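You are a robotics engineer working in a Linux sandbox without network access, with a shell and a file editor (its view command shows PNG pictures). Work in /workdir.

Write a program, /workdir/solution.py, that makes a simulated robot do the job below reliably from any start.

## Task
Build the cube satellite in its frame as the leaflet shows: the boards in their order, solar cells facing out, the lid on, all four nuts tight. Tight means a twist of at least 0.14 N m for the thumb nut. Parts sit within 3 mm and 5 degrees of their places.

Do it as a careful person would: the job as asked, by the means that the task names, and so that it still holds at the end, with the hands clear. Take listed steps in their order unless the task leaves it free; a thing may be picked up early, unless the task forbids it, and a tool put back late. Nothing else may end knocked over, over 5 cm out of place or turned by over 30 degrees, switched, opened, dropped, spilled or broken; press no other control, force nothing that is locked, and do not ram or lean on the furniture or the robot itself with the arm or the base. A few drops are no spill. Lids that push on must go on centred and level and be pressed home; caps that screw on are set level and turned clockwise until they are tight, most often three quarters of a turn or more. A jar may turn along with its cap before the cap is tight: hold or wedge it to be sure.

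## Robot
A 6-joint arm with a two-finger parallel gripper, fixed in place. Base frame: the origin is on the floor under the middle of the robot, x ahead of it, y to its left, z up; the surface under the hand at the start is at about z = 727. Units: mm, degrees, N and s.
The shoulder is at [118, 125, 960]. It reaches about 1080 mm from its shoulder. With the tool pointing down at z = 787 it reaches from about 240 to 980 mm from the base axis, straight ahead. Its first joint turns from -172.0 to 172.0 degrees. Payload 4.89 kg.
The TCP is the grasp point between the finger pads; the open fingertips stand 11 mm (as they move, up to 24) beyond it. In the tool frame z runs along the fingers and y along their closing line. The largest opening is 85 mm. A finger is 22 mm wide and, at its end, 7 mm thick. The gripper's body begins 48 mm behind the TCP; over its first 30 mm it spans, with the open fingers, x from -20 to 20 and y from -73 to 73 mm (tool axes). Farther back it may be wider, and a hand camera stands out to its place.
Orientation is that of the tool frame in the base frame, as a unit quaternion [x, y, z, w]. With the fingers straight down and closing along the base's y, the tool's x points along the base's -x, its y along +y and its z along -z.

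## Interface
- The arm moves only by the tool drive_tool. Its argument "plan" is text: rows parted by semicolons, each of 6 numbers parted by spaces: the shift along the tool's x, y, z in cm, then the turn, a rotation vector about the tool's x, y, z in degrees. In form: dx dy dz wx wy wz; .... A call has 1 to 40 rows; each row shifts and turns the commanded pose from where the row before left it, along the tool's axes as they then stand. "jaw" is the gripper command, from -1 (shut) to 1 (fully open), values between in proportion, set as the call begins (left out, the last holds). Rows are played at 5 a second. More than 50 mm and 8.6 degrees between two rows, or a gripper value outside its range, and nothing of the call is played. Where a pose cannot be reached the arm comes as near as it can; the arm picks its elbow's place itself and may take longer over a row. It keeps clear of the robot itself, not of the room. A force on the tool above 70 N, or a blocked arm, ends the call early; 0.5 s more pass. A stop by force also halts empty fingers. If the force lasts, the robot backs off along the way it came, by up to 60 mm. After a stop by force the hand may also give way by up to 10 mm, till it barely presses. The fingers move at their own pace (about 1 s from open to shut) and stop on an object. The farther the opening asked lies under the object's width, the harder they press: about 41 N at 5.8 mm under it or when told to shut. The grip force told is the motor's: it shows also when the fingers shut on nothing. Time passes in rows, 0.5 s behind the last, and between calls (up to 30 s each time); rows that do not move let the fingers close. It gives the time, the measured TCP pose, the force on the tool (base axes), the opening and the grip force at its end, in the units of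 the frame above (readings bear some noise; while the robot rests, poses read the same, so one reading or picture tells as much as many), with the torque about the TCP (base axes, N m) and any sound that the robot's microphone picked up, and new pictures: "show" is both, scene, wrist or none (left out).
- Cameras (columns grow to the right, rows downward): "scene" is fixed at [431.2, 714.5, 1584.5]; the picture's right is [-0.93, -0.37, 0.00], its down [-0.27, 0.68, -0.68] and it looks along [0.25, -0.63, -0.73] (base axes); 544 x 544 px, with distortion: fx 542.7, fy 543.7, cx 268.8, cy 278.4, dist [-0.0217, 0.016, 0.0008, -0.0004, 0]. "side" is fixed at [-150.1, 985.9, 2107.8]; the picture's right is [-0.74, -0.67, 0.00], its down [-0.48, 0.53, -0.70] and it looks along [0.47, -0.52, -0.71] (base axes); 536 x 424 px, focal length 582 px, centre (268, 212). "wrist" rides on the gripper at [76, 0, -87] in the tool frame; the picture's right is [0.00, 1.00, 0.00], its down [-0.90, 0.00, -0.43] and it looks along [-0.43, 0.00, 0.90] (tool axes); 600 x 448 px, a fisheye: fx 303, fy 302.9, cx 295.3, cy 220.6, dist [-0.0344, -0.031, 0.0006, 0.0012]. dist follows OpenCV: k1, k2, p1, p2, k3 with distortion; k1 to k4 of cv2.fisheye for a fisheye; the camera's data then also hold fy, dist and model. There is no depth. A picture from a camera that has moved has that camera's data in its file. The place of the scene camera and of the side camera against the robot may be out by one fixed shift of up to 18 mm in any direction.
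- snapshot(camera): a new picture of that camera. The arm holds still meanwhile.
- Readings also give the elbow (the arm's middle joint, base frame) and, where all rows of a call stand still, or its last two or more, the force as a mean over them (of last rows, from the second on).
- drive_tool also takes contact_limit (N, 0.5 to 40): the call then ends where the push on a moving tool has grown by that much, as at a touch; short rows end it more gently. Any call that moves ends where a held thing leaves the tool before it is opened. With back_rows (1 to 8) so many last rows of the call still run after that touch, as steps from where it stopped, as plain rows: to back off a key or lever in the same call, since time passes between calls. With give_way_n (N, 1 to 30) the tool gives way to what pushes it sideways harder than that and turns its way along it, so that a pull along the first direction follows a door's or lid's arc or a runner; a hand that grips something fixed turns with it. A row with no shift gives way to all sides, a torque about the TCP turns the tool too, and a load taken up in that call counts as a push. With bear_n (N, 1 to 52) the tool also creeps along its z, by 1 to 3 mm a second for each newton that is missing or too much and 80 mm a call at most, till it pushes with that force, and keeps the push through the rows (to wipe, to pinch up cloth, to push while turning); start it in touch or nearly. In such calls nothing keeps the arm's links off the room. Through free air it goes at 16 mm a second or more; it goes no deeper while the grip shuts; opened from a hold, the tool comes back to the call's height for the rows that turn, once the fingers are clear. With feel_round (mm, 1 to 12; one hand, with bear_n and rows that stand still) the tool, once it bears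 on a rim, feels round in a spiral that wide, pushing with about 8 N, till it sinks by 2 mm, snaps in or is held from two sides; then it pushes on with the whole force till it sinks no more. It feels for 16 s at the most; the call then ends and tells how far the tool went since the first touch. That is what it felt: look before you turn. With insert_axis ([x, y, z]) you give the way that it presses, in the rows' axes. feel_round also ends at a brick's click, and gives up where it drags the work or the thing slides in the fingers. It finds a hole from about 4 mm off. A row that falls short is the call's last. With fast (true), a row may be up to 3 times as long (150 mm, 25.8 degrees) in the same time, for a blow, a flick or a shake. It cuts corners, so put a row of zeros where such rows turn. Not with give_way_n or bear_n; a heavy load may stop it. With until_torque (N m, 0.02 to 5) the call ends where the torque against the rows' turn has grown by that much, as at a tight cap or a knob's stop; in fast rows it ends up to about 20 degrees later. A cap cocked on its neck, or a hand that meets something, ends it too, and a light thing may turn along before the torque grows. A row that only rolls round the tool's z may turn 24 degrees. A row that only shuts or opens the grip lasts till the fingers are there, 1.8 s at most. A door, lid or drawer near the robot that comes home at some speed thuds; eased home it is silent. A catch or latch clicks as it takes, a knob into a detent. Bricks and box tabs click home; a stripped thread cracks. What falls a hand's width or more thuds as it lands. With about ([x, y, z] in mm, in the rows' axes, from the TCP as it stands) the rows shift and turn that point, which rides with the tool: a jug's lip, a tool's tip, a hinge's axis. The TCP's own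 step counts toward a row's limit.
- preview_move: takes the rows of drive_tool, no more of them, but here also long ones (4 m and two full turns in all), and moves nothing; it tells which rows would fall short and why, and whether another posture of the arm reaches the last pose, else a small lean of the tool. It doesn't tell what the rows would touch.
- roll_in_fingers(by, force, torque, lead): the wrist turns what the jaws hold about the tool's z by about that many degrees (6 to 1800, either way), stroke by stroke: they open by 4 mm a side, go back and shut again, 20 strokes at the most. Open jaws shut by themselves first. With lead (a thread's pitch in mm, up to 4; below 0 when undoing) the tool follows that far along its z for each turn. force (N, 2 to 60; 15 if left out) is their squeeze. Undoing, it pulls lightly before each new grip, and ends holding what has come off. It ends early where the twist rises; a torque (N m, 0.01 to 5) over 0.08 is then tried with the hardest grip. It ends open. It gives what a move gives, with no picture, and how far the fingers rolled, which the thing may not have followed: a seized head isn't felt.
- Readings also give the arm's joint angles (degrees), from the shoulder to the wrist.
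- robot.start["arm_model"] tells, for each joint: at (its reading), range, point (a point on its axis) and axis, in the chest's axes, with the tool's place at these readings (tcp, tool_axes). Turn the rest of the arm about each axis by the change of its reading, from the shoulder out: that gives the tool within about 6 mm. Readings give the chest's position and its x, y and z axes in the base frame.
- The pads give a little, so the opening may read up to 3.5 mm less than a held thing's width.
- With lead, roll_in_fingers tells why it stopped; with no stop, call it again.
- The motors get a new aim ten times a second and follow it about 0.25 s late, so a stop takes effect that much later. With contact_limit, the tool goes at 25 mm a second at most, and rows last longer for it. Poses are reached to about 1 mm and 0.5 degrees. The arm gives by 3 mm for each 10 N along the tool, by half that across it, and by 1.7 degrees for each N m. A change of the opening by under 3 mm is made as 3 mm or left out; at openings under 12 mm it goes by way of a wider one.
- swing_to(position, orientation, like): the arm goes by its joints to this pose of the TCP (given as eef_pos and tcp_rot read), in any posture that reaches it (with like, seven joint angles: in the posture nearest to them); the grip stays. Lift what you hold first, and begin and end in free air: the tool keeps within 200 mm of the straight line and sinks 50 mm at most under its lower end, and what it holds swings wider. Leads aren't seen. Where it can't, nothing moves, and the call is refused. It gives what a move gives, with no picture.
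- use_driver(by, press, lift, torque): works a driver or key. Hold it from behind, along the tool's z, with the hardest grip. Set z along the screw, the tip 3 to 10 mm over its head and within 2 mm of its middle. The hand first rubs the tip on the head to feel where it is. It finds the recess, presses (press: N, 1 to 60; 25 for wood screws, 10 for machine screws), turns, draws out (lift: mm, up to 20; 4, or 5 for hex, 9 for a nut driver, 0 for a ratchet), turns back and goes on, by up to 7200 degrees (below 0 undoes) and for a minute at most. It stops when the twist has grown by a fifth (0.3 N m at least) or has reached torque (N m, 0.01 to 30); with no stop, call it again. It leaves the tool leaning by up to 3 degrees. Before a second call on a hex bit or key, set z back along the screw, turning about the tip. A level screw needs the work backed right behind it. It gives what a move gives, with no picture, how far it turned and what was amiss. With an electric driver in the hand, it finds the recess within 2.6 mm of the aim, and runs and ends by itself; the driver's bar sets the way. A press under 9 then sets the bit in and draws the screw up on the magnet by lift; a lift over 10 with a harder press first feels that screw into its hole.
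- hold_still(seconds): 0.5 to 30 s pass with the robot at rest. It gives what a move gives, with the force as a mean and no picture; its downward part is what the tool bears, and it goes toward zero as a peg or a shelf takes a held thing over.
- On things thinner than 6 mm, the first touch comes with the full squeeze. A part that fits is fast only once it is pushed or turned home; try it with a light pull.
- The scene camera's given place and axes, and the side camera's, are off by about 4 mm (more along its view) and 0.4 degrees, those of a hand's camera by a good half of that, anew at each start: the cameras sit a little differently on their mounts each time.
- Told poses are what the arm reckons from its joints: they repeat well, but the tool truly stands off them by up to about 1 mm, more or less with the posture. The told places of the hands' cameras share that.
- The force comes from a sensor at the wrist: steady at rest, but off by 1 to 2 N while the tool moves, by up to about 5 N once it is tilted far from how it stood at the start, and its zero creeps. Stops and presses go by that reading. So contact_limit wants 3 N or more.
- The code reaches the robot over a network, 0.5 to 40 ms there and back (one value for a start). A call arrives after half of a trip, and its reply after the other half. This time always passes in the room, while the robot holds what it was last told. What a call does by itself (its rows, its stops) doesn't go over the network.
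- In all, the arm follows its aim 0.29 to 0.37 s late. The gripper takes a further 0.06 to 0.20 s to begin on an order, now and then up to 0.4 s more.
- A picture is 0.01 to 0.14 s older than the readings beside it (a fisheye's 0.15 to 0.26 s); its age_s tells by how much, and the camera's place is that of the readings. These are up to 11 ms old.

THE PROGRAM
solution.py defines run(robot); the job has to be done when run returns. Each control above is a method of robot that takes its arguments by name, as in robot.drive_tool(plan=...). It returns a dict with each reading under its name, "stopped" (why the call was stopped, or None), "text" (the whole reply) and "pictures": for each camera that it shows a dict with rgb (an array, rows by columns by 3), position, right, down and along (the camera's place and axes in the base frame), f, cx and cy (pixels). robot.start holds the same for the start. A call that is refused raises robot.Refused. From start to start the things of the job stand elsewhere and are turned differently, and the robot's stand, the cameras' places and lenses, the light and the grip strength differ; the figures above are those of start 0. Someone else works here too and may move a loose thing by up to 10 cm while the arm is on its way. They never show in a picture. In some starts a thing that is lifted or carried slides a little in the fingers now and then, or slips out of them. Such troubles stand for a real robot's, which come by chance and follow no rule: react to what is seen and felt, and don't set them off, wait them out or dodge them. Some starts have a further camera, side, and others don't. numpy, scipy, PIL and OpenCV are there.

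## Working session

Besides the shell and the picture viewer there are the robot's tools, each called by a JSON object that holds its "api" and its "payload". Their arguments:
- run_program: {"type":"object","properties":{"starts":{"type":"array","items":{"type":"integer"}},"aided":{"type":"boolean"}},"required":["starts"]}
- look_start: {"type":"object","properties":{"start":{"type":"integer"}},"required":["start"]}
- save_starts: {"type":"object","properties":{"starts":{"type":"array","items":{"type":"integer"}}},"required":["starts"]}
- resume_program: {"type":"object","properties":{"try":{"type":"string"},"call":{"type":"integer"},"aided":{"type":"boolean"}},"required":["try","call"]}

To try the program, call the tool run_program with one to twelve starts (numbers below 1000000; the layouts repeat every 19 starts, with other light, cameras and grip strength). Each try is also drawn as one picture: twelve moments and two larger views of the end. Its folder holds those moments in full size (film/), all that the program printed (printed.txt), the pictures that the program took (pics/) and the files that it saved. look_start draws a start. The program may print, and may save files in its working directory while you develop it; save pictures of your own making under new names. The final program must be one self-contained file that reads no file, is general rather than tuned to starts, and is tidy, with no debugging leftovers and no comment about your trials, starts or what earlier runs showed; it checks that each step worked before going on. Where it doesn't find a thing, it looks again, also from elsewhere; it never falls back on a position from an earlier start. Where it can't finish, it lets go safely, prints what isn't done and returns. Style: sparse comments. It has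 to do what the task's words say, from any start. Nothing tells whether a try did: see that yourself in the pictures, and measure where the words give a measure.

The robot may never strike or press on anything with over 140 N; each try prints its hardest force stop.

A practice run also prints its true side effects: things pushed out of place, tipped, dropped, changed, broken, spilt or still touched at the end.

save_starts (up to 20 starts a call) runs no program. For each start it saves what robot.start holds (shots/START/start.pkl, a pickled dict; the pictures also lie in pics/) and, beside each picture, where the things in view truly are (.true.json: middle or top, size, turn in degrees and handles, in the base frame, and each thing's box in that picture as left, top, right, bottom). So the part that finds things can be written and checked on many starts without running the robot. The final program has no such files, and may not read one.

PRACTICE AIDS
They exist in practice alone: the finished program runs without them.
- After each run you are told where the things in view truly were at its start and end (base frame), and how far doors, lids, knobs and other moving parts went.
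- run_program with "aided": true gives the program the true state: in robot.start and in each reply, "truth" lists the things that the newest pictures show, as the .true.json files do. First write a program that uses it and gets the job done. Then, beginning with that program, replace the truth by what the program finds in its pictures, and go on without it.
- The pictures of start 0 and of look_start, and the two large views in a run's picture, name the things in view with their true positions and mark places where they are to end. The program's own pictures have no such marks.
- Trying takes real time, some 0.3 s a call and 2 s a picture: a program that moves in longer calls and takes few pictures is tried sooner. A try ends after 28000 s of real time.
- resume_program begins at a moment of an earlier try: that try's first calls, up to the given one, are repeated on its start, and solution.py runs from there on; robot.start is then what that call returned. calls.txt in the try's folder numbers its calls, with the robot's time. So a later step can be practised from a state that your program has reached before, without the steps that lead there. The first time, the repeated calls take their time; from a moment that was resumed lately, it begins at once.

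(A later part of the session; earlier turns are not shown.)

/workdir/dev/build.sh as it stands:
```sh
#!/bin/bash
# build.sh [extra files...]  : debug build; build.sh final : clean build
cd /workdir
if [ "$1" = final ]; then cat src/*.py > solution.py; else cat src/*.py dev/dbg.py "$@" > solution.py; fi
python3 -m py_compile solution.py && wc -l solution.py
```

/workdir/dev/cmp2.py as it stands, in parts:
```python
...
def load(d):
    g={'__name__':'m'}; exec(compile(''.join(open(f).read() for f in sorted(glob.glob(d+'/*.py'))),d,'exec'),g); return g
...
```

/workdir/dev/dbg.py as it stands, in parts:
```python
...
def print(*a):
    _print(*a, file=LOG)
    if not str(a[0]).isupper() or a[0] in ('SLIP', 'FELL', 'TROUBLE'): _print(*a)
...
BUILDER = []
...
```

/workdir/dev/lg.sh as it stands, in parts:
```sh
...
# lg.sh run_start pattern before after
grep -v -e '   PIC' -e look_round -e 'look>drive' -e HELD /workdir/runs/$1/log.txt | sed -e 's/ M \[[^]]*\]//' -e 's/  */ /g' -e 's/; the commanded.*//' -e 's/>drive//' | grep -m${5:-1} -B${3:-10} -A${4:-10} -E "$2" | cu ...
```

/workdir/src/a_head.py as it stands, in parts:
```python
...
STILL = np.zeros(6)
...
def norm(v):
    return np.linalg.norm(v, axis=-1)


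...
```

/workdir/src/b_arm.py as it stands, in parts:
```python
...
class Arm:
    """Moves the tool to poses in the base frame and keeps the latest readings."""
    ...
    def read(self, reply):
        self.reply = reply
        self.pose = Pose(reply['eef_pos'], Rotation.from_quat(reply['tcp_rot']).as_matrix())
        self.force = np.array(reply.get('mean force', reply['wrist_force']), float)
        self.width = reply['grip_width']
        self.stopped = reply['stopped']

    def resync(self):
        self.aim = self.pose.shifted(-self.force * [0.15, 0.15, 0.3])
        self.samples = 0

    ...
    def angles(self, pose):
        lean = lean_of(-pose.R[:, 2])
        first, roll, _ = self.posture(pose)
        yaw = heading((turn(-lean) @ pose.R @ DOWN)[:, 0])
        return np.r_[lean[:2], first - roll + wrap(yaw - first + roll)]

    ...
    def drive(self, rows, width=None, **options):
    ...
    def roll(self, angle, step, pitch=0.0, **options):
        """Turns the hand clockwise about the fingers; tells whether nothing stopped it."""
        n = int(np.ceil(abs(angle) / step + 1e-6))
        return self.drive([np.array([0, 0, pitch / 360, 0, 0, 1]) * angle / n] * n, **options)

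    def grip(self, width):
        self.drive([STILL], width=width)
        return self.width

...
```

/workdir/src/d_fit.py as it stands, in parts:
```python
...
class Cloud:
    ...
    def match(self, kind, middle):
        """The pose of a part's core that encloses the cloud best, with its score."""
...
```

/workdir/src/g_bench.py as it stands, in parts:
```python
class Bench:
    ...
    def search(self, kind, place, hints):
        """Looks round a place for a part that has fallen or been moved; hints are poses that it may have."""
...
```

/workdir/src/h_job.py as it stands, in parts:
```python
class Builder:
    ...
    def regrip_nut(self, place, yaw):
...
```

{"api": "run_program", "payload": {"starts": [66,67,68,69,70,71,72,73,74,75,82,101]}}

```text
start 66: the program ran to its end; ended at 1017 s after 575 calls; force stops 0; side effects: none; picture: runs/049_start66/film.png
truly, at the start (base frame, mm): battery board middle [746.0, 344.0, 749.0], turned -116.0 degrees; computer board middle [603.0, 509.0, 747.0], turned -147.0 degrees; radio board middle [627.0, 234.0, 746.0], turned 90.0 degrees; solar panel middle [685.0, -155.0, 776.0], turned 180.0 degrees; solar panel middle [685.0, -201.0, 776.0], turned 180.0 degrees; solar panel middle [685.0, -249.0, 776.0], turned 180.0 degrees; solar panel middle [685.0, -295.0, 776.0], turned 180.0 degrees; antenna lid middle [672.0, -62.0, 735.0], turned -108.0 degrees; thumb nut middle [648.0, 42.0, 738.0], turned 33.0 degrees; thumb nut middle [700.0, 213.0, 738.0], turned -100.0 degrees; thumb nut middle [587.0, 138.0, 738.0], turned -18.0 degrees; thumb nut middle [551.0, -65.0, 738.0], turned 156.0 degrees; leaflet middle [952.0, 118.0, 860.0], turned -83.0 degrees
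truly, at the end (base frame, mm): battery board middle [765.0, 119.0, 765.0], turned -90.0 degrees; computer board middle [766.0, 120.0, 787.0], turned -90.0 degrees; radio board middle [766.0, 119.0, 810.0], turned -90.0 degrees; solar panel middle [811.0, 120.0, 787.0], turned 90.0 degrees; solar panel middle [766.0, 166.0, 787.0], turned 180.0 degrees; solar panel middle [765.0, 73.0, 787.0], turned 0.0 degrees; solar panel middle [719.0, 120.0, 787.0], turned -90.0 degrees; antenna lid middle [766.0, 119.0, 841.0], turned -90.0 degrees; thumb nut middle [795.0, 90.0, 848.0], turned 26.0 degrees; thumb nut middle [735.0, 144.0, 848.0], turned 147.0 degrees; thumb nut middle [795.0, 150.0, 848.0], turned -35.0 degrees; thumb nut middle [735.0, 96.0, 848.0], turned 167.0 degrees; leaflet middle [952.0, 118.0, 860.0], turned -83.0 degrees
The satellite is built.

start 67: the program ran to its end; ended at 980 s after 561 calls; force stops 0; side effects: none; picture: runs/049_start67/film.png
truly, at the start (base frame, mm): battery board middle [712.0, 202.0, 749.0], turned -97.0 degrees; computer board middle [670.0, 382.0, 747.0], turned -138.0 degrees; radio board middle [849.0, 199.0, 746.0], turned -161.0 degrees; solar panel middle [785.0, -255.0, 776.0], turned -180.0 degrees; solar panel middle [785.0, -301.0, 776.0], turned -180.0 degrees; solar panel middle [785.0, -349.0, 776.0], turned 180.0 degrees; solar panel middle [785.0, -395.0, 776.0], turned -180.0 degrees; antenna lid middle [651.0, -243.0, 735.0], turned -169.0 degrees; thumb nut middle [896.0, 389.0, 738.0], turned 126.0 degrees; thumb nut middle [744.0, 121.0, 738.0], turned 159.0 degrees; thumb nut middle [726.0, 18.0, 738.0], turned 131.0 degrees; thumb nut middle [871.0, -188.0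, 738.0], turned 21.0 degrees
truly, at the end (base frame, mm): battery board middle [866.0, 20.0, 765.0], turned -90.0 degrees; computer board middle [866.0, 20.0, 787.0], turned -90.0 degrees; radio board middle [865.0, 20.0, 810.0], turned -90.0 degrees; solar panel middle [912.0, 20.0, 787.0], turned 90.0 degrees; solar panel middle [866.0, 67.0, 787.0], turned 180.0 degrees; solar panel middle [865.0, -27.0, 787.0], turned 0.0 degrees; solar panel middle [818.0, 20.0, 787.0], turned -90.0 degrees; antenna lid middle [865.0, 19.0, 841.0], turned -90.0 degrees; thumb nut middle [835.0, 44.0, 848.0], turned 72.0 degrees; thumb nut middle [895.0, -10.0, 848.0], turned 136.0 degrees; thumb nut middle [895.0, 50.0, 848.0], turned 105.0 degrees; thumb nut middle [835.0, -4.0, 848.0], turned 11.0 degrees; leaflet middle [1046.0, 115.0, 860.0], turned -82.0 degrees
The satellite is built.

start 68: the program ran to its end; ended at 1650 s after 915 calls; force stops 0; side effects: none; picture: runs/049_start68/film.png
truly, at the start (base frame, mm): battery board middle [814.0, 173.0, 749.0], turned -38.0 degrees; computer board middle [865.0, 329.0, 747.0], turned 62.0 degrees; radio board middle [655.0, 85.0, 746.0], turned 108.0 degrees; solar panel middle [785.0, -305.0, 776.0], turned -180.0 degrees; solar panel middle [785.0, -351.0, 776.0], turned -180.0 degrees; solar panel middle [785.0, -399.0, 776.0], turned 180.0 degrees; solar panel middle [785.0, -445.0, 776.0], turned -180.0 degrees; antenna lid middle [806.0, -199.0, 735.0], turned 94.0 degrees; thumb nut middle [742.0, 290.0, 738.0], turned 40.0 degrees; thumb nut middle [694.0, -174.0, 738.0], turned 173.0 degrees; thumb nut middle [572.0, 199.0, 738.0], turned -65.0 degrees; thumb nut middle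 [691.0, -123.0, 738.0], turned 173.0 degrees
truly, at the end (base frame, mm): battery board middle [865.0, -30.0, 765.0], turned -90.0 degrees; computer board middle [866.0, -30.0, 787.0], turned -90.0 degrees; radio board middle [865.0, -30.0, 810.0], turned -90.0 degrees; solar panel middle [911.0, -29.0, 787.0], turned 90.0 degrees; solar panel middle [865.0, 17.0, 787.0], turned 180.0 degrees; solar panel middle [865.0, -76.0, 787.0], turned 0.0 degrees; solar panel middle [818.0, -31.0, 787.0], turned -90.0 degrees; antenna lid middle [865.0, -29.0, 841.0], turned -90.0 degrees; thumb nut middle [835.0, -6.0, 848.0], turned -1.0 degrees; thumb nut middle [835.0, -54.0, 848.0], turned 157.0 degrees; thumb nut middle [895.0, -60.0, 848.0], turned -90.0 degrees; thumb nut middle [895.0, 0.0, 848.0], turned 167.0 degrees; leaflet middle [1072.0, 106.0, 860.0], turned -92.0 degrees
Trouble: a part slipped out of the fingers.
Trouble: a part slipped out of the fingers.
Trouble: a part slipped out of the fingers.
Trouble: a part slipped out of the fingers.
The satellite is built.

start 69: the program ran to its end; ended at 978 s after 547 calls; force stops 0; side effects: none; picture: runs/049_start69/film.png
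truly, at the start (base frame, mm): battery board middle [534.0, 206.0, 749.0], turned -135.0 degrees; computer board middle [636.0, 405.0, 747.0], turned -95.0 degrees; radio board middle [772.0, 128.0, 746.0], turned -169.0 degrees; solar panel middle [685.0, -305.0, 776.0], turned -180.0 degrees; solar panel middle [685.0, -351.0, 776.0], turned -180.0 degrees; solar panel middle [685.0, -399.0, 776.0], turned 180.0 degrees; solar panel middle [685.0, -445.0, 776.0], turned -180.0 degrees; antenna lid middle [579.0, -179.0, 735.0], turned 102.0 degrees; thumb nut middle [688.0, 205.0, 738.0], turned 90.0 degrees; thumb nut middle [657.0, 153.0, 738.0], turned 149.0 degrees; thumb nut middle [603.0, -42.0, 738.0], turned -25.0 degrees; thumb nut middle [852.0, -185.0, 738.0], turned 165.0 degrees
truly, at the end (base frame, mm): battery board middle [765.0, -30.0, 765.0], turned -90.0 degrees; computer board middle [765.0, -30.0, 787.0], turned -90.0 degrees; radio board middle [765.0, -30.0, 810.0], turned -90.0 degrees; solar panel middle [812.0, -30.0, 787.0], turned 90.0 degrees; solar panel middle [765.0, 17.0, 787.0], turned 180.0 degrees; solar panel middle [765.0, -76.0, 787.0], turned 0.0 degrees; solar panel middle [718.0, -31.0, 787.0], turned -90.0 degrees; antenna lid middle [766.0, -30.0, 841.0], turned -90.0 degrees; thumb nut middle [735.0, -6.0, 848.0], turned 68.0 degrees; thumb nut middle [795.0, -60.0, 848.0], turned 125.0 degrees; thumb nut middle [795.0, 0.0, 848.0], turned -33.0 degrees; thumb nut middle [735.0, -54.0, 848.0], turned 176.0 degrees; leaflet middle [984.0, 98.0, 860.0], turned -81.0 degrees
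The satellite is built.

start 70: the program ran to its end; ended at 956 s after 561 calls; force stops 0; side effects: none; picture: runs/049_start70/film.png
truly, at the start (base frame, mm): battery board middle [664.0, 95.0, 749.0], turned -92.0 degrees; computer board middle [663.0, 377.0, 747.0], turned -166.0 degrees; radio board middle [943.0, 336.0, 746.0], turned -65.0 degrees; solar panel middle [735.0, -255.0, 776.0], turned 180.0 degrees; solar panel middle [735.0, -301.0, 776.0], turned 180.0 degrees; solar panel middle [735.0, -349.0, 776.0], turned 180.0 degrees; solar panel middle [735.0, -395.0, 776.0], turned 180.0 degrees; antenna lid middle [609.0, -30.0, 735.0], turned 94.0 degrees; thumb nut middle [545.0, 91.0, 738.0], turned 22.0 degrees; thumb nut middle [745.0, -178.0, 738.0], turned 99.0 degrees; thumb nut middle [728.0, -137.0, 738.0], turned 133.0 degrees; thumb nut middle [720.0, 220.0, 738.0], turned -28.0 degrees
truly, at the end (base frame, mm): battery board middle [816.0, 20.0, 765.0], turned -90.0 degrees; computer board middle [815.0, 19.0, 787.0], turned -90.0 degrees; radio board middle [816.0, 20.0, 810.0], turned -90.0 degrees; solar panel middle [861.0, 20.0, 787.0], turned 90.0 degrees; solar panel middle [816.0, 66.0, 787.0], turned 180.0 degrees; solar panel middle [815.0, -27.0, 787.0], turned 0.0 degrees; solar panel middle [768.0, 19.0, 787.0], turned -90.0 degrees; antenna lid middle [815.0, 19.0, 841.0], turned -90.0 degrees; thumb nut middle [845.0, 50.0, 848.0], turned 0.0 degrees; thumb nut middle [785.0, -4.0, 848.0], turned 108.0 degrees; thumb nut middle [845.0, -10.0, 848.0], turned 136.0 degrees; thumb nut middle [785.0, 44.0, 848.0], turned -52.0 degrees; leaflet middle [1018.0, -77.0, 860.0], turned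 -91.0 degrees
The satellite is built.

start 71: the program ran to its end; ended at 1004 s after 588 calls; force stops 0; side effects: none; picture: runs/049_start71/film.png
truly, at the start (base frame, mm): battery board middle [840.0, 159.0, 749.0], turned 103.0 degrees; computer board middle [703.0, 280.0, 747.0], turned -8.0 degrees; radio board middle [684.0, 63.0, 746.0], turned -14.0 degrees; solar panel middle [785.0, -305.0, 776.0], turned -180.0 degrees; solar panel middle [785.0, -351.0, 776.0], turned -180.0 degrees; solar panel middle [785.0, -399.0, 776.0], turned 180.0 degrees; solar panel middle [785.0, -445.0, 776.0], turned -180.0 degrees; antenna lid middle [834.0, -193.0, 735.0], turned 72.0 degrees; thumb nut middle [726.0, -189.0, 738.0], turned -12.0 degrees; thumb nut middle [623.0, -51.0, 738.0], turned 1.0 degrees; thumb nut middle [949.0, -378.0, 738.0], turned -47.0 degrees; thumb nut middle [670.0, -240.0, 738.0], turned 126.0 degrees
truly, at the end (base frame, mm): battery board middle [866.0, -30.0, 765.0], turned -90.0 degrees; computer board middle [865.0, -30.0, 787.0], turned -90.0 degrees; radio board middle [865.0, -30.0, 810.0], turned -90.0 degrees; solar panel middle [911.0, -30.0, 787.0], turned 90.0 degrees; solar panel middle [865.0, 17.0, 787.0], turned 180.0 degrees; solar panel middle [866.0, -76.0, 787.0], turned 0.0 degrees; solar panel middle [819.0, -31.0, 787.0], turned -90.0 degrees; antenna lid middle [866.0, -30.0, 841.0], turned -90.0 degrees; thumb nut middle [835.0, -54.0, 848.0], turned 1.0 degrees; thumb nut middle [895.0, 0.0, 848.0], turned -1.0 degrees; thumb nut middle [895.0, -60.0, 848.0], turned -5.0 degrees; thumb nut middle [835.0, -6.0, 848.0], turned 141.0 degrees; leaflet middle [1069.0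, 40.0, 860.0], turned -85.0 degrees
The satellite is built.

start 72: the program ran to its end; ended at 986 s after 581 calls; force stops 0; side effects: none; picture: runs/049_start72/film.png
truly, at the start (base frame, mm): battery board middle [761.0, 397.0, 749.0], turned -1.0 degrees; computer board middle [824.0, 244.0, 747.0], turned -99.0 degrees; radio board middle [689.0, 80.0, 746.0], turned -33.0 degrees; solar panel middle [835.0, -205.0, 776.0], turned -180.0 degrees; solar panel middle [835.0, -251.0, 776.0], turned -180.0 degrees; solar panel middle [835.0, -299.0, 776.0], turned 180.0 degrees; solar panel middle [835.0, -345.0, 776.0], turned -180.0 degrees; antenna lid middle [733.0, -72.0, 735.0], turned 105.0 degrees; thumb nut middle [969.0, 208.0, 738.0], turned -121.0 degrees; thumb nut middle [883.0, -88.0, 738.0], turned 76.0 degrees; thumb nut middle [740.0, 225.0, 738.0], turned 58.0 degrees; thumb nut middle [968.0, 282.0, 738.0], turned -98.0 degrees
truly, at the end (base frame, mm): battery board middle [915.0, 70.0, 765.0], turned -90.0 degrees; computer board middle [915.0, 70.0, 787.0], turned -90.0 degrees; radio board middle [915.0, 71.0, 810.0], turned -90.0 degrees; solar panel middle [961.0, 70.0, 787.0], turned 90.0 degrees; solar panel middle [915.0, 116.0, 787.0], turned -180.0 degrees; solar panel middle [915.0, 23.0, 787.0], turned 0.0 degrees; solar panel middle [869.0, 70.0, 787.0], turned -90.0 degrees; antenna lid middle [916.0, 70.0, 841.0], turned -90.0 degrees; thumb nut middle [945.0, 40.0, 848.0], turned -146.0 degrees; thumb nut middle [885.0, 46.0, 848.0], turned 69.0 degrees; thumb nut middle [945.0, 100.0, 848.0], turned 20.0 degrees; thumb nut middle [885.0, 94.0, 848.0], turned -129.0 degrees; leaflet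 middle [1144.0, -5.0, 860.0], turned -96.0 degrees
The satellite is built.

start 73: the program ran to its end; ended at 1005 s after 557 calls; force stops 0; side effects: none; picture: runs/049_start73/film.png
truly, at the start (base frame, mm): battery board middle [644.0, 354.0, 749.0], turned -84.0 degrees; computer board middle [744.0, 497.0, 747.0], turned 159.0 degrees; radio board middle [772.0, 255.0, 746.0], turned -124.0 degrees; solar panel middle [735.0, -205.0, 776.0], turned -180.0 degrees; solar panel middle [735.0, -251.0, 776.0], turned -180.0 degrees; solar panel middle [735.0, -299.0, 776.0], turned 180.0 degrees; solar panel middle [735.0, -345.0, 776.0], turned -180.0 degrees; antenna lid middle [616.0, 48.0, 735.0], turned 16.0 degrees; thumb nut middle [923.0, 399.0, 738.0], turned -122.0 degrees; thumb nut middle [790.0, 360.0, 738.0], turned -138.0 degrees; thumb nut middle [723.0, -48.0, 738.0], turned -54.0 degrees; thumb nut middle [651.0, 186.0, 738.0], turned 61.0 degrees
truly, at the end (base frame, mm): battery board middle [816.0, 70.0, 765.0], turned -90.0 degrees; computer board middle [816.0, 70.0, 787.0], turned -90.0 degrees; radio board middle [815.0, 70.0, 810.0], turned -90.0 degrees; solar panel middle [862.0, 70.0, 787.0], turned 90.0 degrees; solar panel middle [816.0, 117.0, 787.0], turned 180.0 degrees; solar panel middle [815.0, 23.0, 787.0], turned 0.0 degrees; solar panel middle [769.0, 70.0, 787.0], turned -90.0 degrees; antenna lid middle [815.0, 69.0, 841.0], turned -90.0 degrees; thumb nut middle [845.0, 40.0, 848.0], turned 155.0 degrees; thumb nut middle [785.0, 94.0, 848.0], turned -178.0 degrees; thumb nut middle [785.0, 46.0, 848.0], turned -60.0 degrees; thumb nut middle [845.0, 100.0, 848.0], turned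 42.0 degrees; leaflet middle [1016.0, 141.0, 860.0], turned -98.0 degrees
The satellite is built.

start 74: the program ran to its end; ended at 1068 s after 589 calls; force stops 0; side effects: none; picture: runs/049_start74/film.png
truly, at the start (base frame, mm): battery board middle [904.0, 166.0, 749.0], turned -85.0 degrees; computer board middle [960.0, 315.0, 747.0], turned 139.0 degrees; radio board middle [706.0, 117.0, 746.0], turned 102.0 degrees; solar panel middle [835.0, -305.0, 776.0], turned -180.0 degrees; solar panel middle [835.0, -351.0, 776.0], turned -180.0 degrees; solar panel middle [835.0, -399.0, 776.0], turned 180.0 degrees; solar panel middle [835.0, -445.0, 776.0], turned -180.0 degrees; antenna lid middle [747.0, -172.0, 735.0], turned -94.0 degrees; thumb nut middle [745.0, 289.0, 738.0], turned 21.0 degrees; thumb nut middle [738.0, -275.0, 738.0], turned -51.0 degrees; thumb nut middle [756.0, -410.0, 738.0], turned 109.0 degrees; thumb nut middle [782.0, 44.0, 738.0], turned 120.0 degrees
truly, at the end (base frame, mm): battery board middle [915.0, -31.0, 765.0], turned -90.0 degrees; computer board middle [915.0, -30.0, 787.0], turned -90.0 degrees; radio board middle [915.0, -30.0, 810.0], turned -90.0 degrees; solar panel middle [962.0, -30.0, 787.0], turned 90.0 degrees; solar panel middle [915.0, 17.0, 787.0], turned -180.0 degrees; solar panel middle [915.0, -76.0, 787.0], turned 0.0 degrees; solar panel middle [869.0, -30.0, 787.0], turned -90.0 degrees; antenna lid middle [915.0, -30.0, 841.0], turned -90.0 degrees; thumb nut middle [885.0, -54.0, 848.0], turned -11.0 degrees; thumb nut middle [945.0, 0.0, 848.0], turned -43.0 degrees; thumb nut middle [885.0, -6.0, 848.0], turned 101.0 degrees; thumb nut middle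 [945.0, -60.0, 848.0], turned 96.0 degrees; leaflet middle [1116.0, 4.0, 860.0], turned -81.0 degrees
Trouble: the computer board isn't gripped right.
The satellite is built.

start 75: the program ran to its end; ended at 1027 s after 580 calls; force stops 0; side effects: none; picture: runs/049_start75/film.png
truly, at the start (base frame, mm): battery board middle [717.0, 319.0, 749.0], turned -139.0 degrees; computer board middle [844.0, 466.0, 747.0], turned 159.0 degrees; radio board middle [702.0, 189.0, 746.0], turned 140.0 degrees; solar panel middle [835.0, -255.0, 776.0], turned -180.0 degrees; solar panel middle [835.0, -301.0, 776.0], turned -180.0 degrees; solar panel middle [835.0, -349.0, 776.0], turned 180.0 degrees; solar panel middle [835.0, -395.0, 776.0], turned -180.0 degrees; antenna lid middle [819.0, -138.0, 735.0], turned -145.0 degrees; thumb nut middle [889.0, 128.0, 738.0], turned 11.0 degrees; thumb nut middle [794.0, 202.0, 738.0], turned 160.0 degrees; thumb nut middle [674.0, -199.0, 738.0], turned 144.0 degrees; thumb nut middle [795.0, 138.0, 738.0], turned -116.0 degrees
truly, at the end (base frame, mm): battery board middle [915.0, 20.0, 765.0], turned -90.0 degrees; computer board middle [915.0, 20.0, 787.0], turned -90.0 degrees; radio board middle [915.0, 20.0, 810.0], turned -90.0 degrees; solar panel middle [961.0, 21.0, 787.0], turned 90.0 degrees; solar panel middle [915.0, 67.0, 787.0], turned -180.0 degrees; solar panel middle [915.0, -26.0, 787.0], turned 0.0 degrees; solar panel middle [869.0, 20.0, 787.0], turned -90.0 degrees; antenna lid middle [915.0, 20.0, 841.0], turned -90.0 degrees; thumb nut middle [885.0, 44.0, 848.0], turned -68.0 degrees; thumb nut middle [945.0, -10.0, 848.0], turned 142.0 degrees; thumb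 nut middle [945.0, 50.0, 848.0], turned 157.0 degrees; thumb nut middle [885.0, -4.0, 848.0], turned -133.0 degrees; leaflet middle [1142.0, 42.0, 860.0], turned -94.0 degrees
The satellite is built.

start 82: the program ran to its end; ended at 1128 s after 678 calls; force stops 0; side effects: none; picture: runs/049_start82/film.png
truly, at the start (base frame, mm): battery board middle [680.0, -124.0, 749.0], turned -100.0 degrees; computer board middle [921.0, 87.0, 747.0], turned 110.0 degrees; radio board middle [731.0, 139.0, 746.0], turned -101.0 degrees; solar panel middle [835.0, -355.0, 776.0], turned -180.0 degrees; solar panel middle [835.0, -401.0, 776.0], turned -180.0 degrees; solar panel middle [835.0, -449.0, 776.0], turned 180.0 degrees; solar panel middle [835.0, -495.0, 776.0], turned -180.0 degrees; antenna lid middle [849.0, -243.0, 735.0], turned 87.0 degrees; thumb nut middle [836.0, 92.0, 738.0], turned -21.0 degrees; thumb nut middle [785.0, -128.0, 738.0], turned -163.0 degrees; thumb nut middle [785.0, 24.0, 738.0], turned -92.0 degrees; thumb nut middle [900.0, 213.0, 738.0], turned -6.0 degrees
truly, at the end (base frame, mm): battery board middle [916.0, -80.0, 765.0], turned -90.0 degrees; computer board middle [915.0, -80.0, 787.0], turned -90.0 degrees; radio board middle [915.0, -80.0, 810.0], turned -90.0 degrees; solar panel middle [961.0, -80.0, 787.0], turned 90.0 degrees; solar panel middle [915.0, -33.0, 787.0], turned 180.0 degrees; solar panel middle [915.0, -126.0, 787.0], turned 0.0 degrees; solar panel middle [869.0, -80.0, 787.0], turned -90.0 degrees; antenna lid middle [914.0, -81.0, 841.0], turned -90.0 degrees; thumb nut middle [945.0, -110.0, 848.0], turned -45.0 degrees; thumb nut middle [885.0, -104.0, 848.0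], turned 57.0 degrees; thumb nut middle [945.0, -50.0, 848.0], turned -100.0 degrees; thumb nut middle [885.0, -56.0, 848.0], turned -31.0 degrees; leaflet middle [1111.0, -156.0, 860.0], turned -91.0 degrees
Trouble: the thumb nut isn't gripped right.
The satellite is built.

start 101: the program ran to its end; ended at 1036 s after 574 calls; force stops 0; side effects: none; picture: runs/049_start101/film.png
truly, at the start (base frame, mm): battery board middle [680.0, -124.0, 749.0], turned -100.0 degrees; computer board middle [921.0, 87.0, 747.0], turned 110.0 degrees; radio board middle [731.0, 139.0, 746.0], turned -101.0 degrees; solar panel middle [835.0, -355.0, 776.0], turned -180.0 degrees; solar panel middle [835.0, -401.0, 776.0], turned -180.0 degrees; solar panel middle [835.0, -449.0, 776.0], turned 180.0 degrees; solar panel middle [835.0, -495.0, 776.0], turned -180.0 degrees; antenna lid middle [849.0, -243.0, 735.0], turned 87.0 degrees; thumb nut middle [836.0, 92.0, 738.0], turned -21.0 degrees; thumb nut middle [785.0, -128.0, 738.0], turned -163.0 degrees; thumb nut middle [785.0, 24.0, 738.0], turned -92.0 degrees; thumb nut middle [900.0, 213.0, 738.0], turned -6.0 degrees
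truly, at the end (base frame, mm): battery board middle [915.0, -79.0, 765.0], turned -90.0 degrees; computer board middle [916.0, -80.0, 787.0], turned -90.0 degrees; radio board middle [915.0, -80.0, 810.0], turned -90.0 degrees; solar panel middle [961.0, -79.0, 787.0], turned 90.0 degrees; solar panel middle [915.0, -34.0, 787.0], turned -180.0 degrees; solar panel middle [915.0, -127.0, 787.0], turned 0.0 degrees; solar panel middle [869.0, -80.0, 787.0], turned -90.0 degrees; antenna lid middle [915.0, -81.0, 841.0], turned -90.0 degrees; thumb nut middle [885.0, -56.0, 848.0], turned -40.0 degrees; thumb nut middle [885.0, -104.0, 848.0], turned -172.0 degrees; thumb nut middle [945.0, -50.0, 848.0], turned -90.0 degrees; thumb nut middle [945.0, -110.0, 848.0], turned -29.0 degrees; leaflet middle [1111.0, -156.0, 860.0], turned -91.0 degrees
Trouble: a part slipped out of the fingers.
The satellite is built.
```

```bash
cd /workdir && grep "tighten" runs/049_start66/log.txt | head -8 | cut -c1-230; cat > dev/t38.py <<'E'
import glob,re,sys,numpy as np
T=[];F=[];S=[];n_t=[]
for f in sorted(sum((glob.glob(f'runs/{p}*/log.txt') for p in sys.argv[1:]),[])):
    L=open(f).read().split('\n'); last=None; strokes=0; t=[]; mf=(0,'')
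    for l in L:
        m=re.match(r'[\d.]+ (\S+) p \[([^]]*)\] a \[([^]]*)\] F \[([^]]*)\] M \[([^]]*)\] w (\S+) g (\S+)(.*)',l)
        if not m: continue
        who=m[1]; Fv=np.array(m[4].split(),float); M=np.array(m[5].replace(',',' ').split(),float)
        mf=max(mf,(round(np.linalg.norm(Fv),1),who))
        if who.endswith('run_down>roll>drive') or who.endswith('run_down>roll'): strokes+=1
        if re.search(r'tighten>roll',who): last=M[2]
        if 'screw_nut>withdraw' in who and last is not None: t.append((last,strokes)); last=None; strokes=0
    print(f[5:-8],t,mf); T+=[x[0] for x in t]
print(np.min(T),np.max(T),len(T))
E
python dev/t38.py 049
```

```text
525.7 screw_nut>tighten>regrip_nut>grip>drive p [795.2 148.9 875.8] a [ 0.2 -0.  84. ] F [-1.4  0.1  0.4] M [-0.05, -0.16, 0.02] w 27.5 g 0.1 
526.5 screw_nut>tighten>regrip_nut>roll>drive p [795.2 148.8 875.7] a [ 0.1 -0.1 61. ] F [-1.  -0.1  0.5] M [0.03, -0.13, 0.01] w 27.5 g 0.1 
527.4 screw_nut>tighten>regrip_nut>drive p [795.2 148.8 875.7] a [ 0.2 -0.  61.2] F [-1.1  0.   0.5] M [0.03, -0.16, 0.0] w 27.5 g 0.0 
528.6 screw_nut>tighten>regrip_nut>grip>drive p [795.2 149.2 875.8] a [ 0.1 -0.1 61.2] F [ 1.  -0.4  0.3] M [-0.06, -0.16, 0.0] w 18.8 g 25.6 
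532.8 screw_nut>tighten>roll>drive p [795.3 149.2 875.7] a [-0.1 -0.1 39.8] F [-1.4  0.3  0.2] M [-0.02, -0.19, -0.07] w 18.5 g 25.5 stopped in row 11: the torque grew by the amount asked; the commanded pose is now the meas
534.4 screw_nut>tighten>roll>drive p [795.4 149.2 875.7] a [ 0.  -0.1 30.3] F [-1.   0.3  0.7] M [-0.08, -0.12, 0.14] w 18.8 g 25.9 
664.9 screw_nut>tighten>regrip_nut>grip>drive p [735.   95.2 876. ] a [ 0.1 -0.2 82.1] F [-0.3 -0.6  0. ] M [0.05, -0.03, 0.0] w 27.5 g 0.2 
665.9 screw_nut>tighten>regrip_nut>roll>drive p [734.9  95.2 876. ] a [ 0.  -0.3 56.8] F [-0.5 -0.3  0.1] M [0.07, -0.07, 0.0] w 27.5 g 0.1 
049_start101 [(np.float64(0.08), 8), (np.float64(0.26), 8), (np.float64(0.2), 8), (np.float64(0.16), 8)] (np.float64(16.7), 'fit>press_home>drive')
049_start66 [(np.float64(0.14), 8), (np.float64(0.2), 8), (np.float64(0.13), 8), (np.float64(0.14), 8)] (np.float64(17.9), 'fit>press_home>drive')
049_start67 [(np.float64(0.25), 8), (np.float64(0.16), 8), (np.float64(0.17), 8), (np.float64(0.18), 8)] (np.float64(17.1), 'fit>press_home>drive')
049_start68 [(np.float64(0.22), 8), (np.float64(0.22), 8), (np.float64(0.25), 8), (np.float64(0.27), 8)] (np.float64(17.1), 'fit>press_home>drive')
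049_start69 [(np.float64(0.25), 8), (np.float64(0.23), 8), (np.float64(0.28), 8), (np.float64(0.2), 8)] (np.float64(17.4), 'fit>press_home>drive')
049_start70 [(np.float64(0.18), 8), (np.float64(0.1), 8), (np.float64(0.17), 8), (np.float64(0.24), 8)] (np.float64(17.4), 'fit>press_home>drive')
049_start71 [(np.float64(0.09), 8), (np.float64(0.08), 8), (np.float64(0.09), 8), (np.float64(0.09), 8)] (np.float64(17.1), 'fit>press_home>drive')
049_start72 [(np.float64(0.21), 8), (np.float64(0.18), 8), (np.float64(0.21), 8), (np.float64(0.31), 8)] (np.float64(16.7), 'fit>press_home>drive')
049_start73 [(np.float64(0.17), 8), (np.float64(0.19), 8), (np.float64(0.2), 8), (np.float64(0.16), 8)] (np.float64(17.4), 'fit>press_home>drive')
049_start74 [(np.float64(0.22), 8), (np.float64(0.15), 8), (np.float64(0.23), 8), (np.float64(0.24), 8)] (np.float64(16.5), 'fit>press_home>drive')
049_start75 [(np.float64(0.14), 8), (np.float64(0.15), 8), (np.float64(0.1), 8), (np.float64(0.12), 8)] (np.float64(16.5), 'fit>press_home>drive')
049_start82 [(np.float64(0.18), 8), (np.float64(0.17), 8), (np.float64(0.2), 8), (np.float64(0.14), 8)] (np.float64(16.5), 'fit>press_home>drive')
0.08 0.31 48
```

```bash
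cd /workdir && grep -A9 "tighten>regrip_nut>grip" runs/049_start71/log.txt | grep -v "^--" | sed 's/screw_nut>//; s/; the commanded.*//' | cut -c1-200 | head -24; grep -B3 -A1 "run_down>roll.*stopped" runs/049_start71/log.txt | sed 's/screw_nut>//; s/; the commanded.*//' | cut -c1-200 | head -6
```

```text
552.0 tighten>regrip_nut>grip>drive p [894.9  -0.6 875.8] a [ 0.2 -0.  80.7] F [ 0.2 -0.5 -0.8] M [0.04, 0.0, 0.0] w 28.1 g 0.0 
553.0 tighten>regrip_nut>roll>drive p [894.9  -0.5 875.7] a [ 0.  -0.1 50.8] F [ 0.6 -0.1 -0.1] M [0.0, 0.08, -0.01] w 28.1 g 0.1 
553.8 tighten>regrip_nut>drive p [894.9  -0.5 875.7] a [ 0.  -0.1 50.9] F [ 0.5  0.  -0.1] M [-0.02, 0.08, -0.01] w 28.1 g 0.0 
555.0 tighten>regrip_nut>grip>drive p [895.5   0.4 875.5] a [ 0.  -0.1 50.9] F [ 0.2 -0.1  0. ] M [0.08, 0.1, 0.0] w 18.3 g 20.8 
557.0 tighten>roll>drive p [895.6   0.3 875.5] a [ 0.  -0.1 43.4] F [ 0.6 -0.5  0.3] M [0.07, 0.07, -0.05] w 18.3 g 20.2 stopped in row 4: the torque grew by the amount asked
558.6 tighten>roll>drive p [895.7   0.3 875.5] a [ 0.  -0.1 33.5] F [ 1.4 -0.7 -0.3] M [0.05, 0.15, 0.09] w 18.7 g 20.5 
559.8 withdraw>release>grip>drive p [895.7   0.3 875.5] a [ 0.  -0.1 33.5] F [ 0.6 -0.5 -0.4] M [0.06, 0.1, 0.01] w 29.2 g 0.1 
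560.6 withdraw>rise>drive p [895.6   0.2 890.8] a [ 0.  -0.1 33.5] F [ 0.3  0.2 -0.5] M [-0.04, 0.02, -0.02] w 29.2 g 0.1 
562.0 press_home>grip>drive p [895.6   0.2 891. ] a [ 0.  -0.1 33.5] F [ 0.4 -0.  -0.4] M [-0.02, 0.03, -0.02] w 0.0 g 16.7 
562.8 press_home>drive p [894.9  -0.7 892.2] a [ 0.  -0.1 33.5] F [ 0.5  0.  -0.1] M [-0.01, 0.06, -0.02] w 0.0 g 16.4 
564.4 press_home>lower>drive p [894.7  -0.4 882.5] a [ 0.  -0.1 33.5] F [ 0.8 -0.3  0.3] M [0.03, 0.06, 0.0] w 0.0 g 11.4 stopped in row 4: the force on the tool changed by as much as was asked
566.0 press_home>drive p [894.8  -0.4 882.5] a [-0.1 -0.1 33.5] F [-0.1 -0.3  3.5] M [0.03, 0.09, -0.01] w 0.0 g 10.9 
567.4 press_home>drive p [895.2  -0.6 905. ] a [ 0.  -0.  33.5] F [ 0.1 -0.3  0. ] M [0.03, 0.02, -0.01] w 12.1 g 0.1 
679.9 tighten>regrip_nut>grip>drive p [834.4 -53.9 875.9] a [-0.1  0.2 81.4] F [ 0.9  0.6 -0.2] M [0.0, 0.06, 0.0] w 27.7 g 0.0 
680.9 tighten>regrip_nut>roll>drive p [834.7 -54.  876.1] a [-0.   0.1 46.1] F [ 1.  -0.2  0.1] M [0.0, 0.16, -0.02] w 27.7 g 0.0 
681.7 tighten>regrip_nut>drive p [835.9 -53.7 874.5] a [ 0.1  0.2 46. ] F [ 0.5 -0.9  0.1] M [0.11, 0.08, -0.02] w 27.7 g 0.1 
682.9 tighten>regrip_nut>grip>drive p [835.7 -53.5 874.6] a [ 0.   0.3 46.2] F [-0.2 -0.4  0.3] M [0.12, 0.06, 0.02] w 18.7 g 20.3 
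688.4 tighten>roll>drive p [835.9 -53.9 874.5] a [-0.   0.1 14.6] F [0.2 0.3 0. ] M [-0.08, 0.04, -0.05] w 18.3 g 20.6 stopped in row 14: the torque grew by the amount asked
690.0 tighten>roll>drive p [836.  -54.  874.5] a [-0.1  0.1  4.8] F [ 0.8 -0.8  0.2] M [0.1, 0.12, 0.08] w 18.7 g 21.0 
691.3 withdraw>release>grip>drive p [836.  -54.  874.5] a [-0.1  0.1  4.8] F [ 1.  -0.3 -0.1] M [0.02, 0.16, -0.01] w 29.2 g 0.0 
692.3 withdraw>rise>drive p [835.9 -54.2 890.7] a [-0.1  0.1  4.8] F [ 0.6  0.4 -0.2] M [-0.08, 0.09, -0.02] w 29.2 g 0.0 
693.7 press_home>grip>drive p [835.9 -54.1 890.7] a [-0.1  0.1  4.8] F [ 0.5  0.3 -0.3] M [-0.06, 0.1, -0.02] w 0.0 g 16.5 
694.5 press_home>drive p [835.5 -53.3 892.7] a [-0.1  0.1  4.8] F [ 0.2 -0.2 -0.6] M [0.01, 0.06, -0.02] w 0.0 g 16.7 
696.1 press_home>lower>drive p [835.3 -53.4 882.5] a [-0.1  0.1  4.8] F [ 0.3 -0.3  1.4] M [0.04, 0.02, 0.0] w 0.0 g 15.9 stopped in row 4: the force on the tool changed by as much as was asked
547.5 run_down>regrip_nut>roll>drive p [895.1  -0.6 875.9] a [  0.    0.1 140.8] F [ 0.4  0.  -0.2] M [-0.01, 0.07, -0.01] w 28.1 g 0.0 
548.3 run_down>regrip_nut>drive p [895.1  -0.7 875.8] a [  0.    0.1 140.6] F [ 0.4  0.  -0.5] M [-0.01, 0.07, 0.0] w 28.1 g 0.1 
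549.5 run_down>regrip_nut>grip>drive p [895.3  -0.4 875.9] a [  0.1  -0.  140.6] F [ 1.   0.5 -0.3] M [0.01, 0.03, 0.01] w 18.7 g 20.8 
551.0 run_down>roll>drive p [894.9  -0.5 875.8] a [ 0.2 -0.  80.7] F [-0.1 -0.4 -1. ] M [0.05, -0.02, -0.07] w 18.3 g 20.4 stopped in row 5: the torque grew by the amount asked
552.0 tighten>regrip_nut>grip>drive p [894.9  -0.6 875.8] a [ 0.2 -0.  80.7] F [ 0.2 -0.5 -0.8] M [0.04, 0.0, 0.0] w 28.1 g 0.0 
--
```

```bash
cd /workdir && grep -ln "torque" dev/*.py | xargs ls -la --time-style=+%H:%M; for f in $(grep -ln "torque" dev/e*.py); do echo "== $f"; cat $f | cut -c1-200 | head -50; done; grep -l "roll_in_fingers\|stripped\|crack" runs/*/printed.txt runs/*/log.txt 2>/dev/null | head
```

```text
-rw-r--r-- 1 agent agent  1654 13:19 dev/e14.py
-rw-r--r-- 1 agent agent  3783 12:16 dev/e7.py
-rw-r--r-- 1 agent agent 88365 18:10 dev/final_040.py
-rw-r--r-- 1 agent agent 90594 22:22 dev/final_048.py
== dev/e14.py
BASE = {'time','eef_pos','tcp_rot','wrist_force','mean force','moment','grip_width','gripper_force','joint angles','elbow','chest position','chest axes','text','pictures','stopped','truth',"joints all
def run(robot):
    b = Builder.__new__(Builder); BUILDER[:] = [b]; b.held = b.kind = None
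    class B: mat = frame = None
    b.bench = B
    if 'wrist' not in robot.start.get('pictures', {}):
        robot.start['pictures'] = robot.snapshot(camera='wrist')['pictures']
    a = Arm(robot)
    def nut():
        a.drive([STILL], show='wrist')
        return [(t['yaw'], t['foot_top_z']) for t in a.reply['truth'] if 'nut' in t['name'] and t['centre'][2] > 800]
    def extra(): return [(k, v) for k, v in a.reply.items() if k not in BASE], a.stopped
    h = hand_at([*a.pose.p[:2], 876.5], 0)
    a.go(hand_at(h.p, 140)); print(nut())
    for stroke in range(4):
        a.grip(0)
        y0 = a.angles(a.pose)[2]
        a.drive([np.array([0, 0, 0.04, 0, 0, 20.])] * 14, until_torque=0.05)
        t = y0 - a.angles(a.pose)[2]
        print('stroke', round(t, 1), a.reply['gripper_force'], a.width, extra(), nut())
        if t < 270: break
        a.grip(28); a.go(hand_at(h.p, 140))
    for q in (.05, .08, .11, .14, .17, .2, .24, .28, .32, .4, .5):
        a.grip(28); a.go(hand_at(h.p, 60)); a.grip(0); g = a.reply['gripper_force']
        y0 = a.angles(a.pose)[2]
        a.drive([np.array([0, 0, 0, 0, 0, 3.])] * 30, until_torque=q)
        print(q, 'turned', round(y0 - a.angles(a.pose)[2], 1), 'g', g, a.reply['gripper_force'], a.width, a.reply['moment'][2], extra(), nut())
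    a.grip(28); a.go(h.raised(40))
== dev/e7.py
def run(robot):
    a = Arm(robot)
    F = np.array([814.5, 70.2])
    OFF = np.array([-1, 1.])
    def find(name, near):
        t = min((t for t in a.truth if t['name'] == name), key=lambda t: np.linalg.norm(np.array(t['centre'][:2]) - near))
        return np.array(t['centre'][:2]) + OFF, t['yaw']
    def tr(name):
        print([(t['centre'], t['yaw'], t['tilt'], t['foot_top_z']) for t in a.truth if name in t['name'] and t['centre'][2] > 780])
    def wrap(x): return (x + 180) % 360 - 180
    for k, (y, pyaw, yaw, off) in enumerate(((-299, 0, 90, [-46, 0]), (-345, -180, 0, [0, -46]))):
        tag = 'p%d' % k
        c = np.array([735, y]) + OFF
        a.go([*c, 920], down(pyaw / 2), jaw=jaw(24)); a.exact([*c, 865], down(pyaw))
        a.snap(tag + '_pre')
        a.go([*c, 810], down(pyaw), step=5, contact_limit=6); a.show('down')
        a.grip(0); a.show('grip')
        a.go([*c, 830], down(pyaw), step=4, still=2); a.show('lift'); a.snap(tag + '_l'); tr('panel')
        a.go([*c, 940], down(pyaw)); a.snap(tag + '_up'); tr('panel')
        a.go([*(c + F) / 2, 950], down((pyaw + yaw) / 2))
        T = F + off
        a.go([*T, 945], down(yaw))
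        a.exact([*T, 928], down(yaw)); a.show('over'); a.snap(tag + '_over');  a.snap(tag + '_overs', 'scene'); tr('panel')
        a.go([*T, 900], down(yaw), step=3, contact_limit=4, still=2); a.show('z')
        if a.p[2] > 902:
            a.drive([np.zeros(6)] * 2, bear_n=8, feel_round=3); a.show('feel')
        a.go([*a.p[:2], 841], down(yaw), step=4, contact_limit=8); a.show('on')
        a.grip(12); a.show('open')
        a.go([*a.p[:2], 860], down(yaw), contact_limit=8, step=5); a.show('out')
        a.go([*F, 900], down(yaw))
        a.snap(tag + '_out'); tr('panel')
    c = np.array([610, -39])
    a.go([*c, 900], down(0), jaw=jaw(45)); a.go([*c, 830], down(-33)); a.snap('l_pre'); c, y = find('antenna lid', c); yaw = wrap(y + 90)
    a.exact([*c, 780], down(yaw)); z = 755
    a.go([*c, z], down(yaw), step=4, contact_limit=6); a.show('down')
    a.grip(0); a.show('grip'); a.snap('l_grip'); h = z - 727
    a.go([*c, 870 + h]); a.go([*F, 870 + h], down(0)); a.exact([*F, 857 + h], down(0)); a.show('over'); a.snap('l_over'); tr('lid')
    a.go([*F, 830 + h], down(0), step=2, contact_limit=5, still=2); a.show('z')
    if a.p[2] > 838 + h:
        a.drive([np.zeros(6)] * 2, bear_n=8, feel_round=3); a.show('feel')
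    a.drive([np.zeros(6)] * 6, bear_n=10); a.show('bear')
    a.grip(34); a.go([*F, 920], down(0)); a.snap('l_out'); tr('lid')
    for k, (c, r) in enumerate((([630, 96], [-30, 24]), ([636, 210], [30, 30]))):
        tag = 'n%d' % k
        a.go([*c, 920], down(0), jaw=jaw(40)); a.go([*c, 810], down(0)); a.snap(tag + '_pre'); c, y = find('thumb nut', c)
        a.exact([*c, 785], down(0)); z = 760
        a.go([*c, z], down(0), step=4, contact_limit=6); a.show('down')
        a.grip(0); a.show('grip'); a.snap(tag + '_grip'); h = z - 727
        T = F + r
        a.go([*c, 880 + h]); a.go([*T, 880 + h], down(0)); a.exact([*T, 856 + h], down(0)); a.show('over'); a.snap(tag + '_over'); tr('nut')
```

```bash
cd /workdir && for f in $(grep -l "turned [0-9.]* g " runs/*/printed.txt); do echo $f; cut -c1-200 $f | sed 's/; the commanded.*//' | head -18; done; grep -n "tighten\|run_down>roll" runs/049_start71/log.txt | head -3 | cut -c1-80; grep -n "" runs/049_start71/calls.txt | awk '$2>=547 && $2<=560'
```

```text
runs/016_start1/printed.txt
[(-135.0, [839.0, 861.0])]
stroke 279.9 25.4 18.9 ([], None) [(-55.0, [838.0, 860.0])]
stroke 279.9 24.8 18.4 ([], None) [(25.0, [837.0, 859.0])]
stroke 160.6 24.8 18.4 ([('stopped in row 10', 'the torque grew by the amount asked
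0.05 turned 0.8 g 24.6 24.9 18.9 -0.08 ([('stopped in row 2', 'the torque grew by the amount asked
0.08 turned 5.8 g 24.4 24.7 18.9 -0.08 ([('stopped in row 3', 'the torque grew by the amount asked
0.11 turned 5.0 g 24.6 24.9 18.4 -0.12 ([('stopped in row 3', 'the torque grew by the amount asked
0.14 turned 6.4 g 24.7 24.7 18.4 -0.13 ([('stopped in row 3', 'the torque grew by the amount asked
0.17 turned 12.2 g 24.6 24.7 18.4 -0.1 ([('stopped in row 5', 'the torque grew by the amount asked
0.2 turned 17.5 g 24.8 25.1 18.4 -0.09 ([('stopped in row 7', 'the torque grew by the amount asked
0.24 turned 89.5 g 24.7 25.7 18.9 0.1 ([], None) [(-154.0, [837.0, 859.0])]
0.28 turned 89.5 g 25.3 24.6 18.9 0.13 ([], None) [(-156.0, [837.0, 859.0])]
0.32 turned 89.6 g 25.1 24.8 18.9 0.12 ([], None) [(-158.0, [837.0, 859.0])]
0.4 turned 89.8 g 25.2 24.5 18.9 0.16 ([], None) [(-160.0, [837.0, 859.0])]
0.5 turned 89.7 g 24.8 24.5 18.4 0.12 ([], None) [(-161.0, [837.0, 859.0])]
366:471.6 screw_nut>run_down>roll>drive p [894.9  -0.1 874.8] a [   0.1    0.1 -
371:482.6 screw_nut>run_down>roll>drive p [895.6   0.1 874.9] a [   0.    -0.  -
376:494.5 screw_nut>run_down>roll>drive p [895.3  -0.1 875.1] a [   0.2   -0.2 -
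327:327 547.5 s drive_tool
328:328 548.3 s drive_tool
329:329 549.5 s drive_tool
330:330 551.0 s drive_tool
331:331 552.0 s drive_tool
332:332 553.0 s drive_tool
333:333 553.8 s drive_tool
334:334 555.0 s drive_tool
335:335 557.0 s drive_tool
336:336 558.6 s drive_tool
337:337 559.8 s drive_tool
```

```bash
cd /workdir && sed 's/(\[(.stopped in row \([0-9]*\).*\], *["'"'"'].*["'"'"'])/stop\1/' runs/016_start1/printed.txt | cut -c1-120 | head -16; cat > dev/e16.py <<'E'
def run(robot):
    b = Builder.__new__(Builder); BUILDER[:] = [b]; b.held = b.kind = None
    class B: mat = frame = None
    b.bench = B
    robot.start['arm_model'] = pickle.load(open('/workdir/runs/049_start71/state0.pkl', 'rb'))['model']
    robot.start['pictures'] = robot.snapshot(camera='wrist')['pictures']
    a = b.arm = Arm(robot)
    place = np.r_[a.pose.p[:2], a.pose.p[2] - 39]
    def nut(tag):
        a.drive([STILL] * 3, show='wrist')
        print(tag, 'hand', round(a.angles(a.pose)[2], 1), 'Mz', a.reply['moment'][2], 'g', a.reply['gripper_force'], 'nut', [(t['yaw']) for t in a.reply['truth'] if 'nut' in t['name'] and t['centre'][2] > 800])
    nut('after run down')
    b.regrip_nut(place, 60); nut('gripped')
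    print(a.roll(90, 2.5, until_torque=0.19)); nut('stop')
    a.roll(10, 2.5); nut('+10')
    a.grip(28); nut('open')
    b.regrip_nut(place, 60); nut('gripped')
    for k in range(14):
        a.roll(2, 2); nut('step %d' % k)
    a.grip(28); nut('open')
    for q in (0.14, 0.2, 0.3):
        b.regrip_nut(place, 60); a.grip(28)
        r = robot.roll_in_fingers(by=60, force=60, torque=q, lead=0.8); a.read(r); a.resync(); print(q, r['text'].split('time:')[0][:400], [l for l in r['text'].split('\n') if 'roll' in l or 'twist' in l]); nut('rolled')
E
dev/build.sh dev/e16.py
```

```text
[(-135.0, [839.0, 861.0])]
stroke 279.9 25.4 18.9 ([], None) [(-55.0, [838.0, 860.0])]
stroke 279.9 24.8 18.4 ([], None) [(25.0, [837.0, 859.0])]
stroke 160.6 24.8 18.4 stop10 [(-125.0, [837.0, 859.0])]
0.05 turned 0.8 g 24.6 24.9 18.9 -0.08 stop2 [(-126.0, [837.0, 859.0])]
0.08 turned 5.8 g 24.4 24.7 18.9 -0.08 stop3 [(-133.0, [837.0, 859.0])]
0.11 turned 5.0 g 24.6 24.9 18.4 -0.12 stop3 [(-139.0, [837.0, 859.0])]
0.14 turned 6.4 g 24.7 24.7 18.4 -0.13 stop3 [(-141.0, [837.0, 859.0])]
0.17 turned 12.2 g 24.6 24.7 18.4 -0.1 stop5 [(-145.0, [837.0, 859.0])]
0.2 turned 17.5 g 24.8 25.1 18.4 -0.09 stop7 [(-150.0, [837.0, 859.0])]
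0.24 turned 89.5 g 24.7 25.7 18.9 0.1 ([], None) [(-154.0, [837.0, 859.0])]
0.28 turned 89.5 g 25.3 24.6 18.9 0.13 ([], None) [(-156.0, [837.0, 859.0])]
0.32 turned 89.6 g 25.1 24.8 18.9 0.12 ([], None) [(-158.0, [837.0, 859.0])]
0.4 turned 89.8 g 25.2 24.5 18.9 0.16 ([], None) [(-160.0, [837.0, 859.0])]
0.5 turned 89.7 g 24.8 24.5 18.4 0.12 ([], None) [(-161.0, [837.0, 859.0])]
2011 solution.py
```

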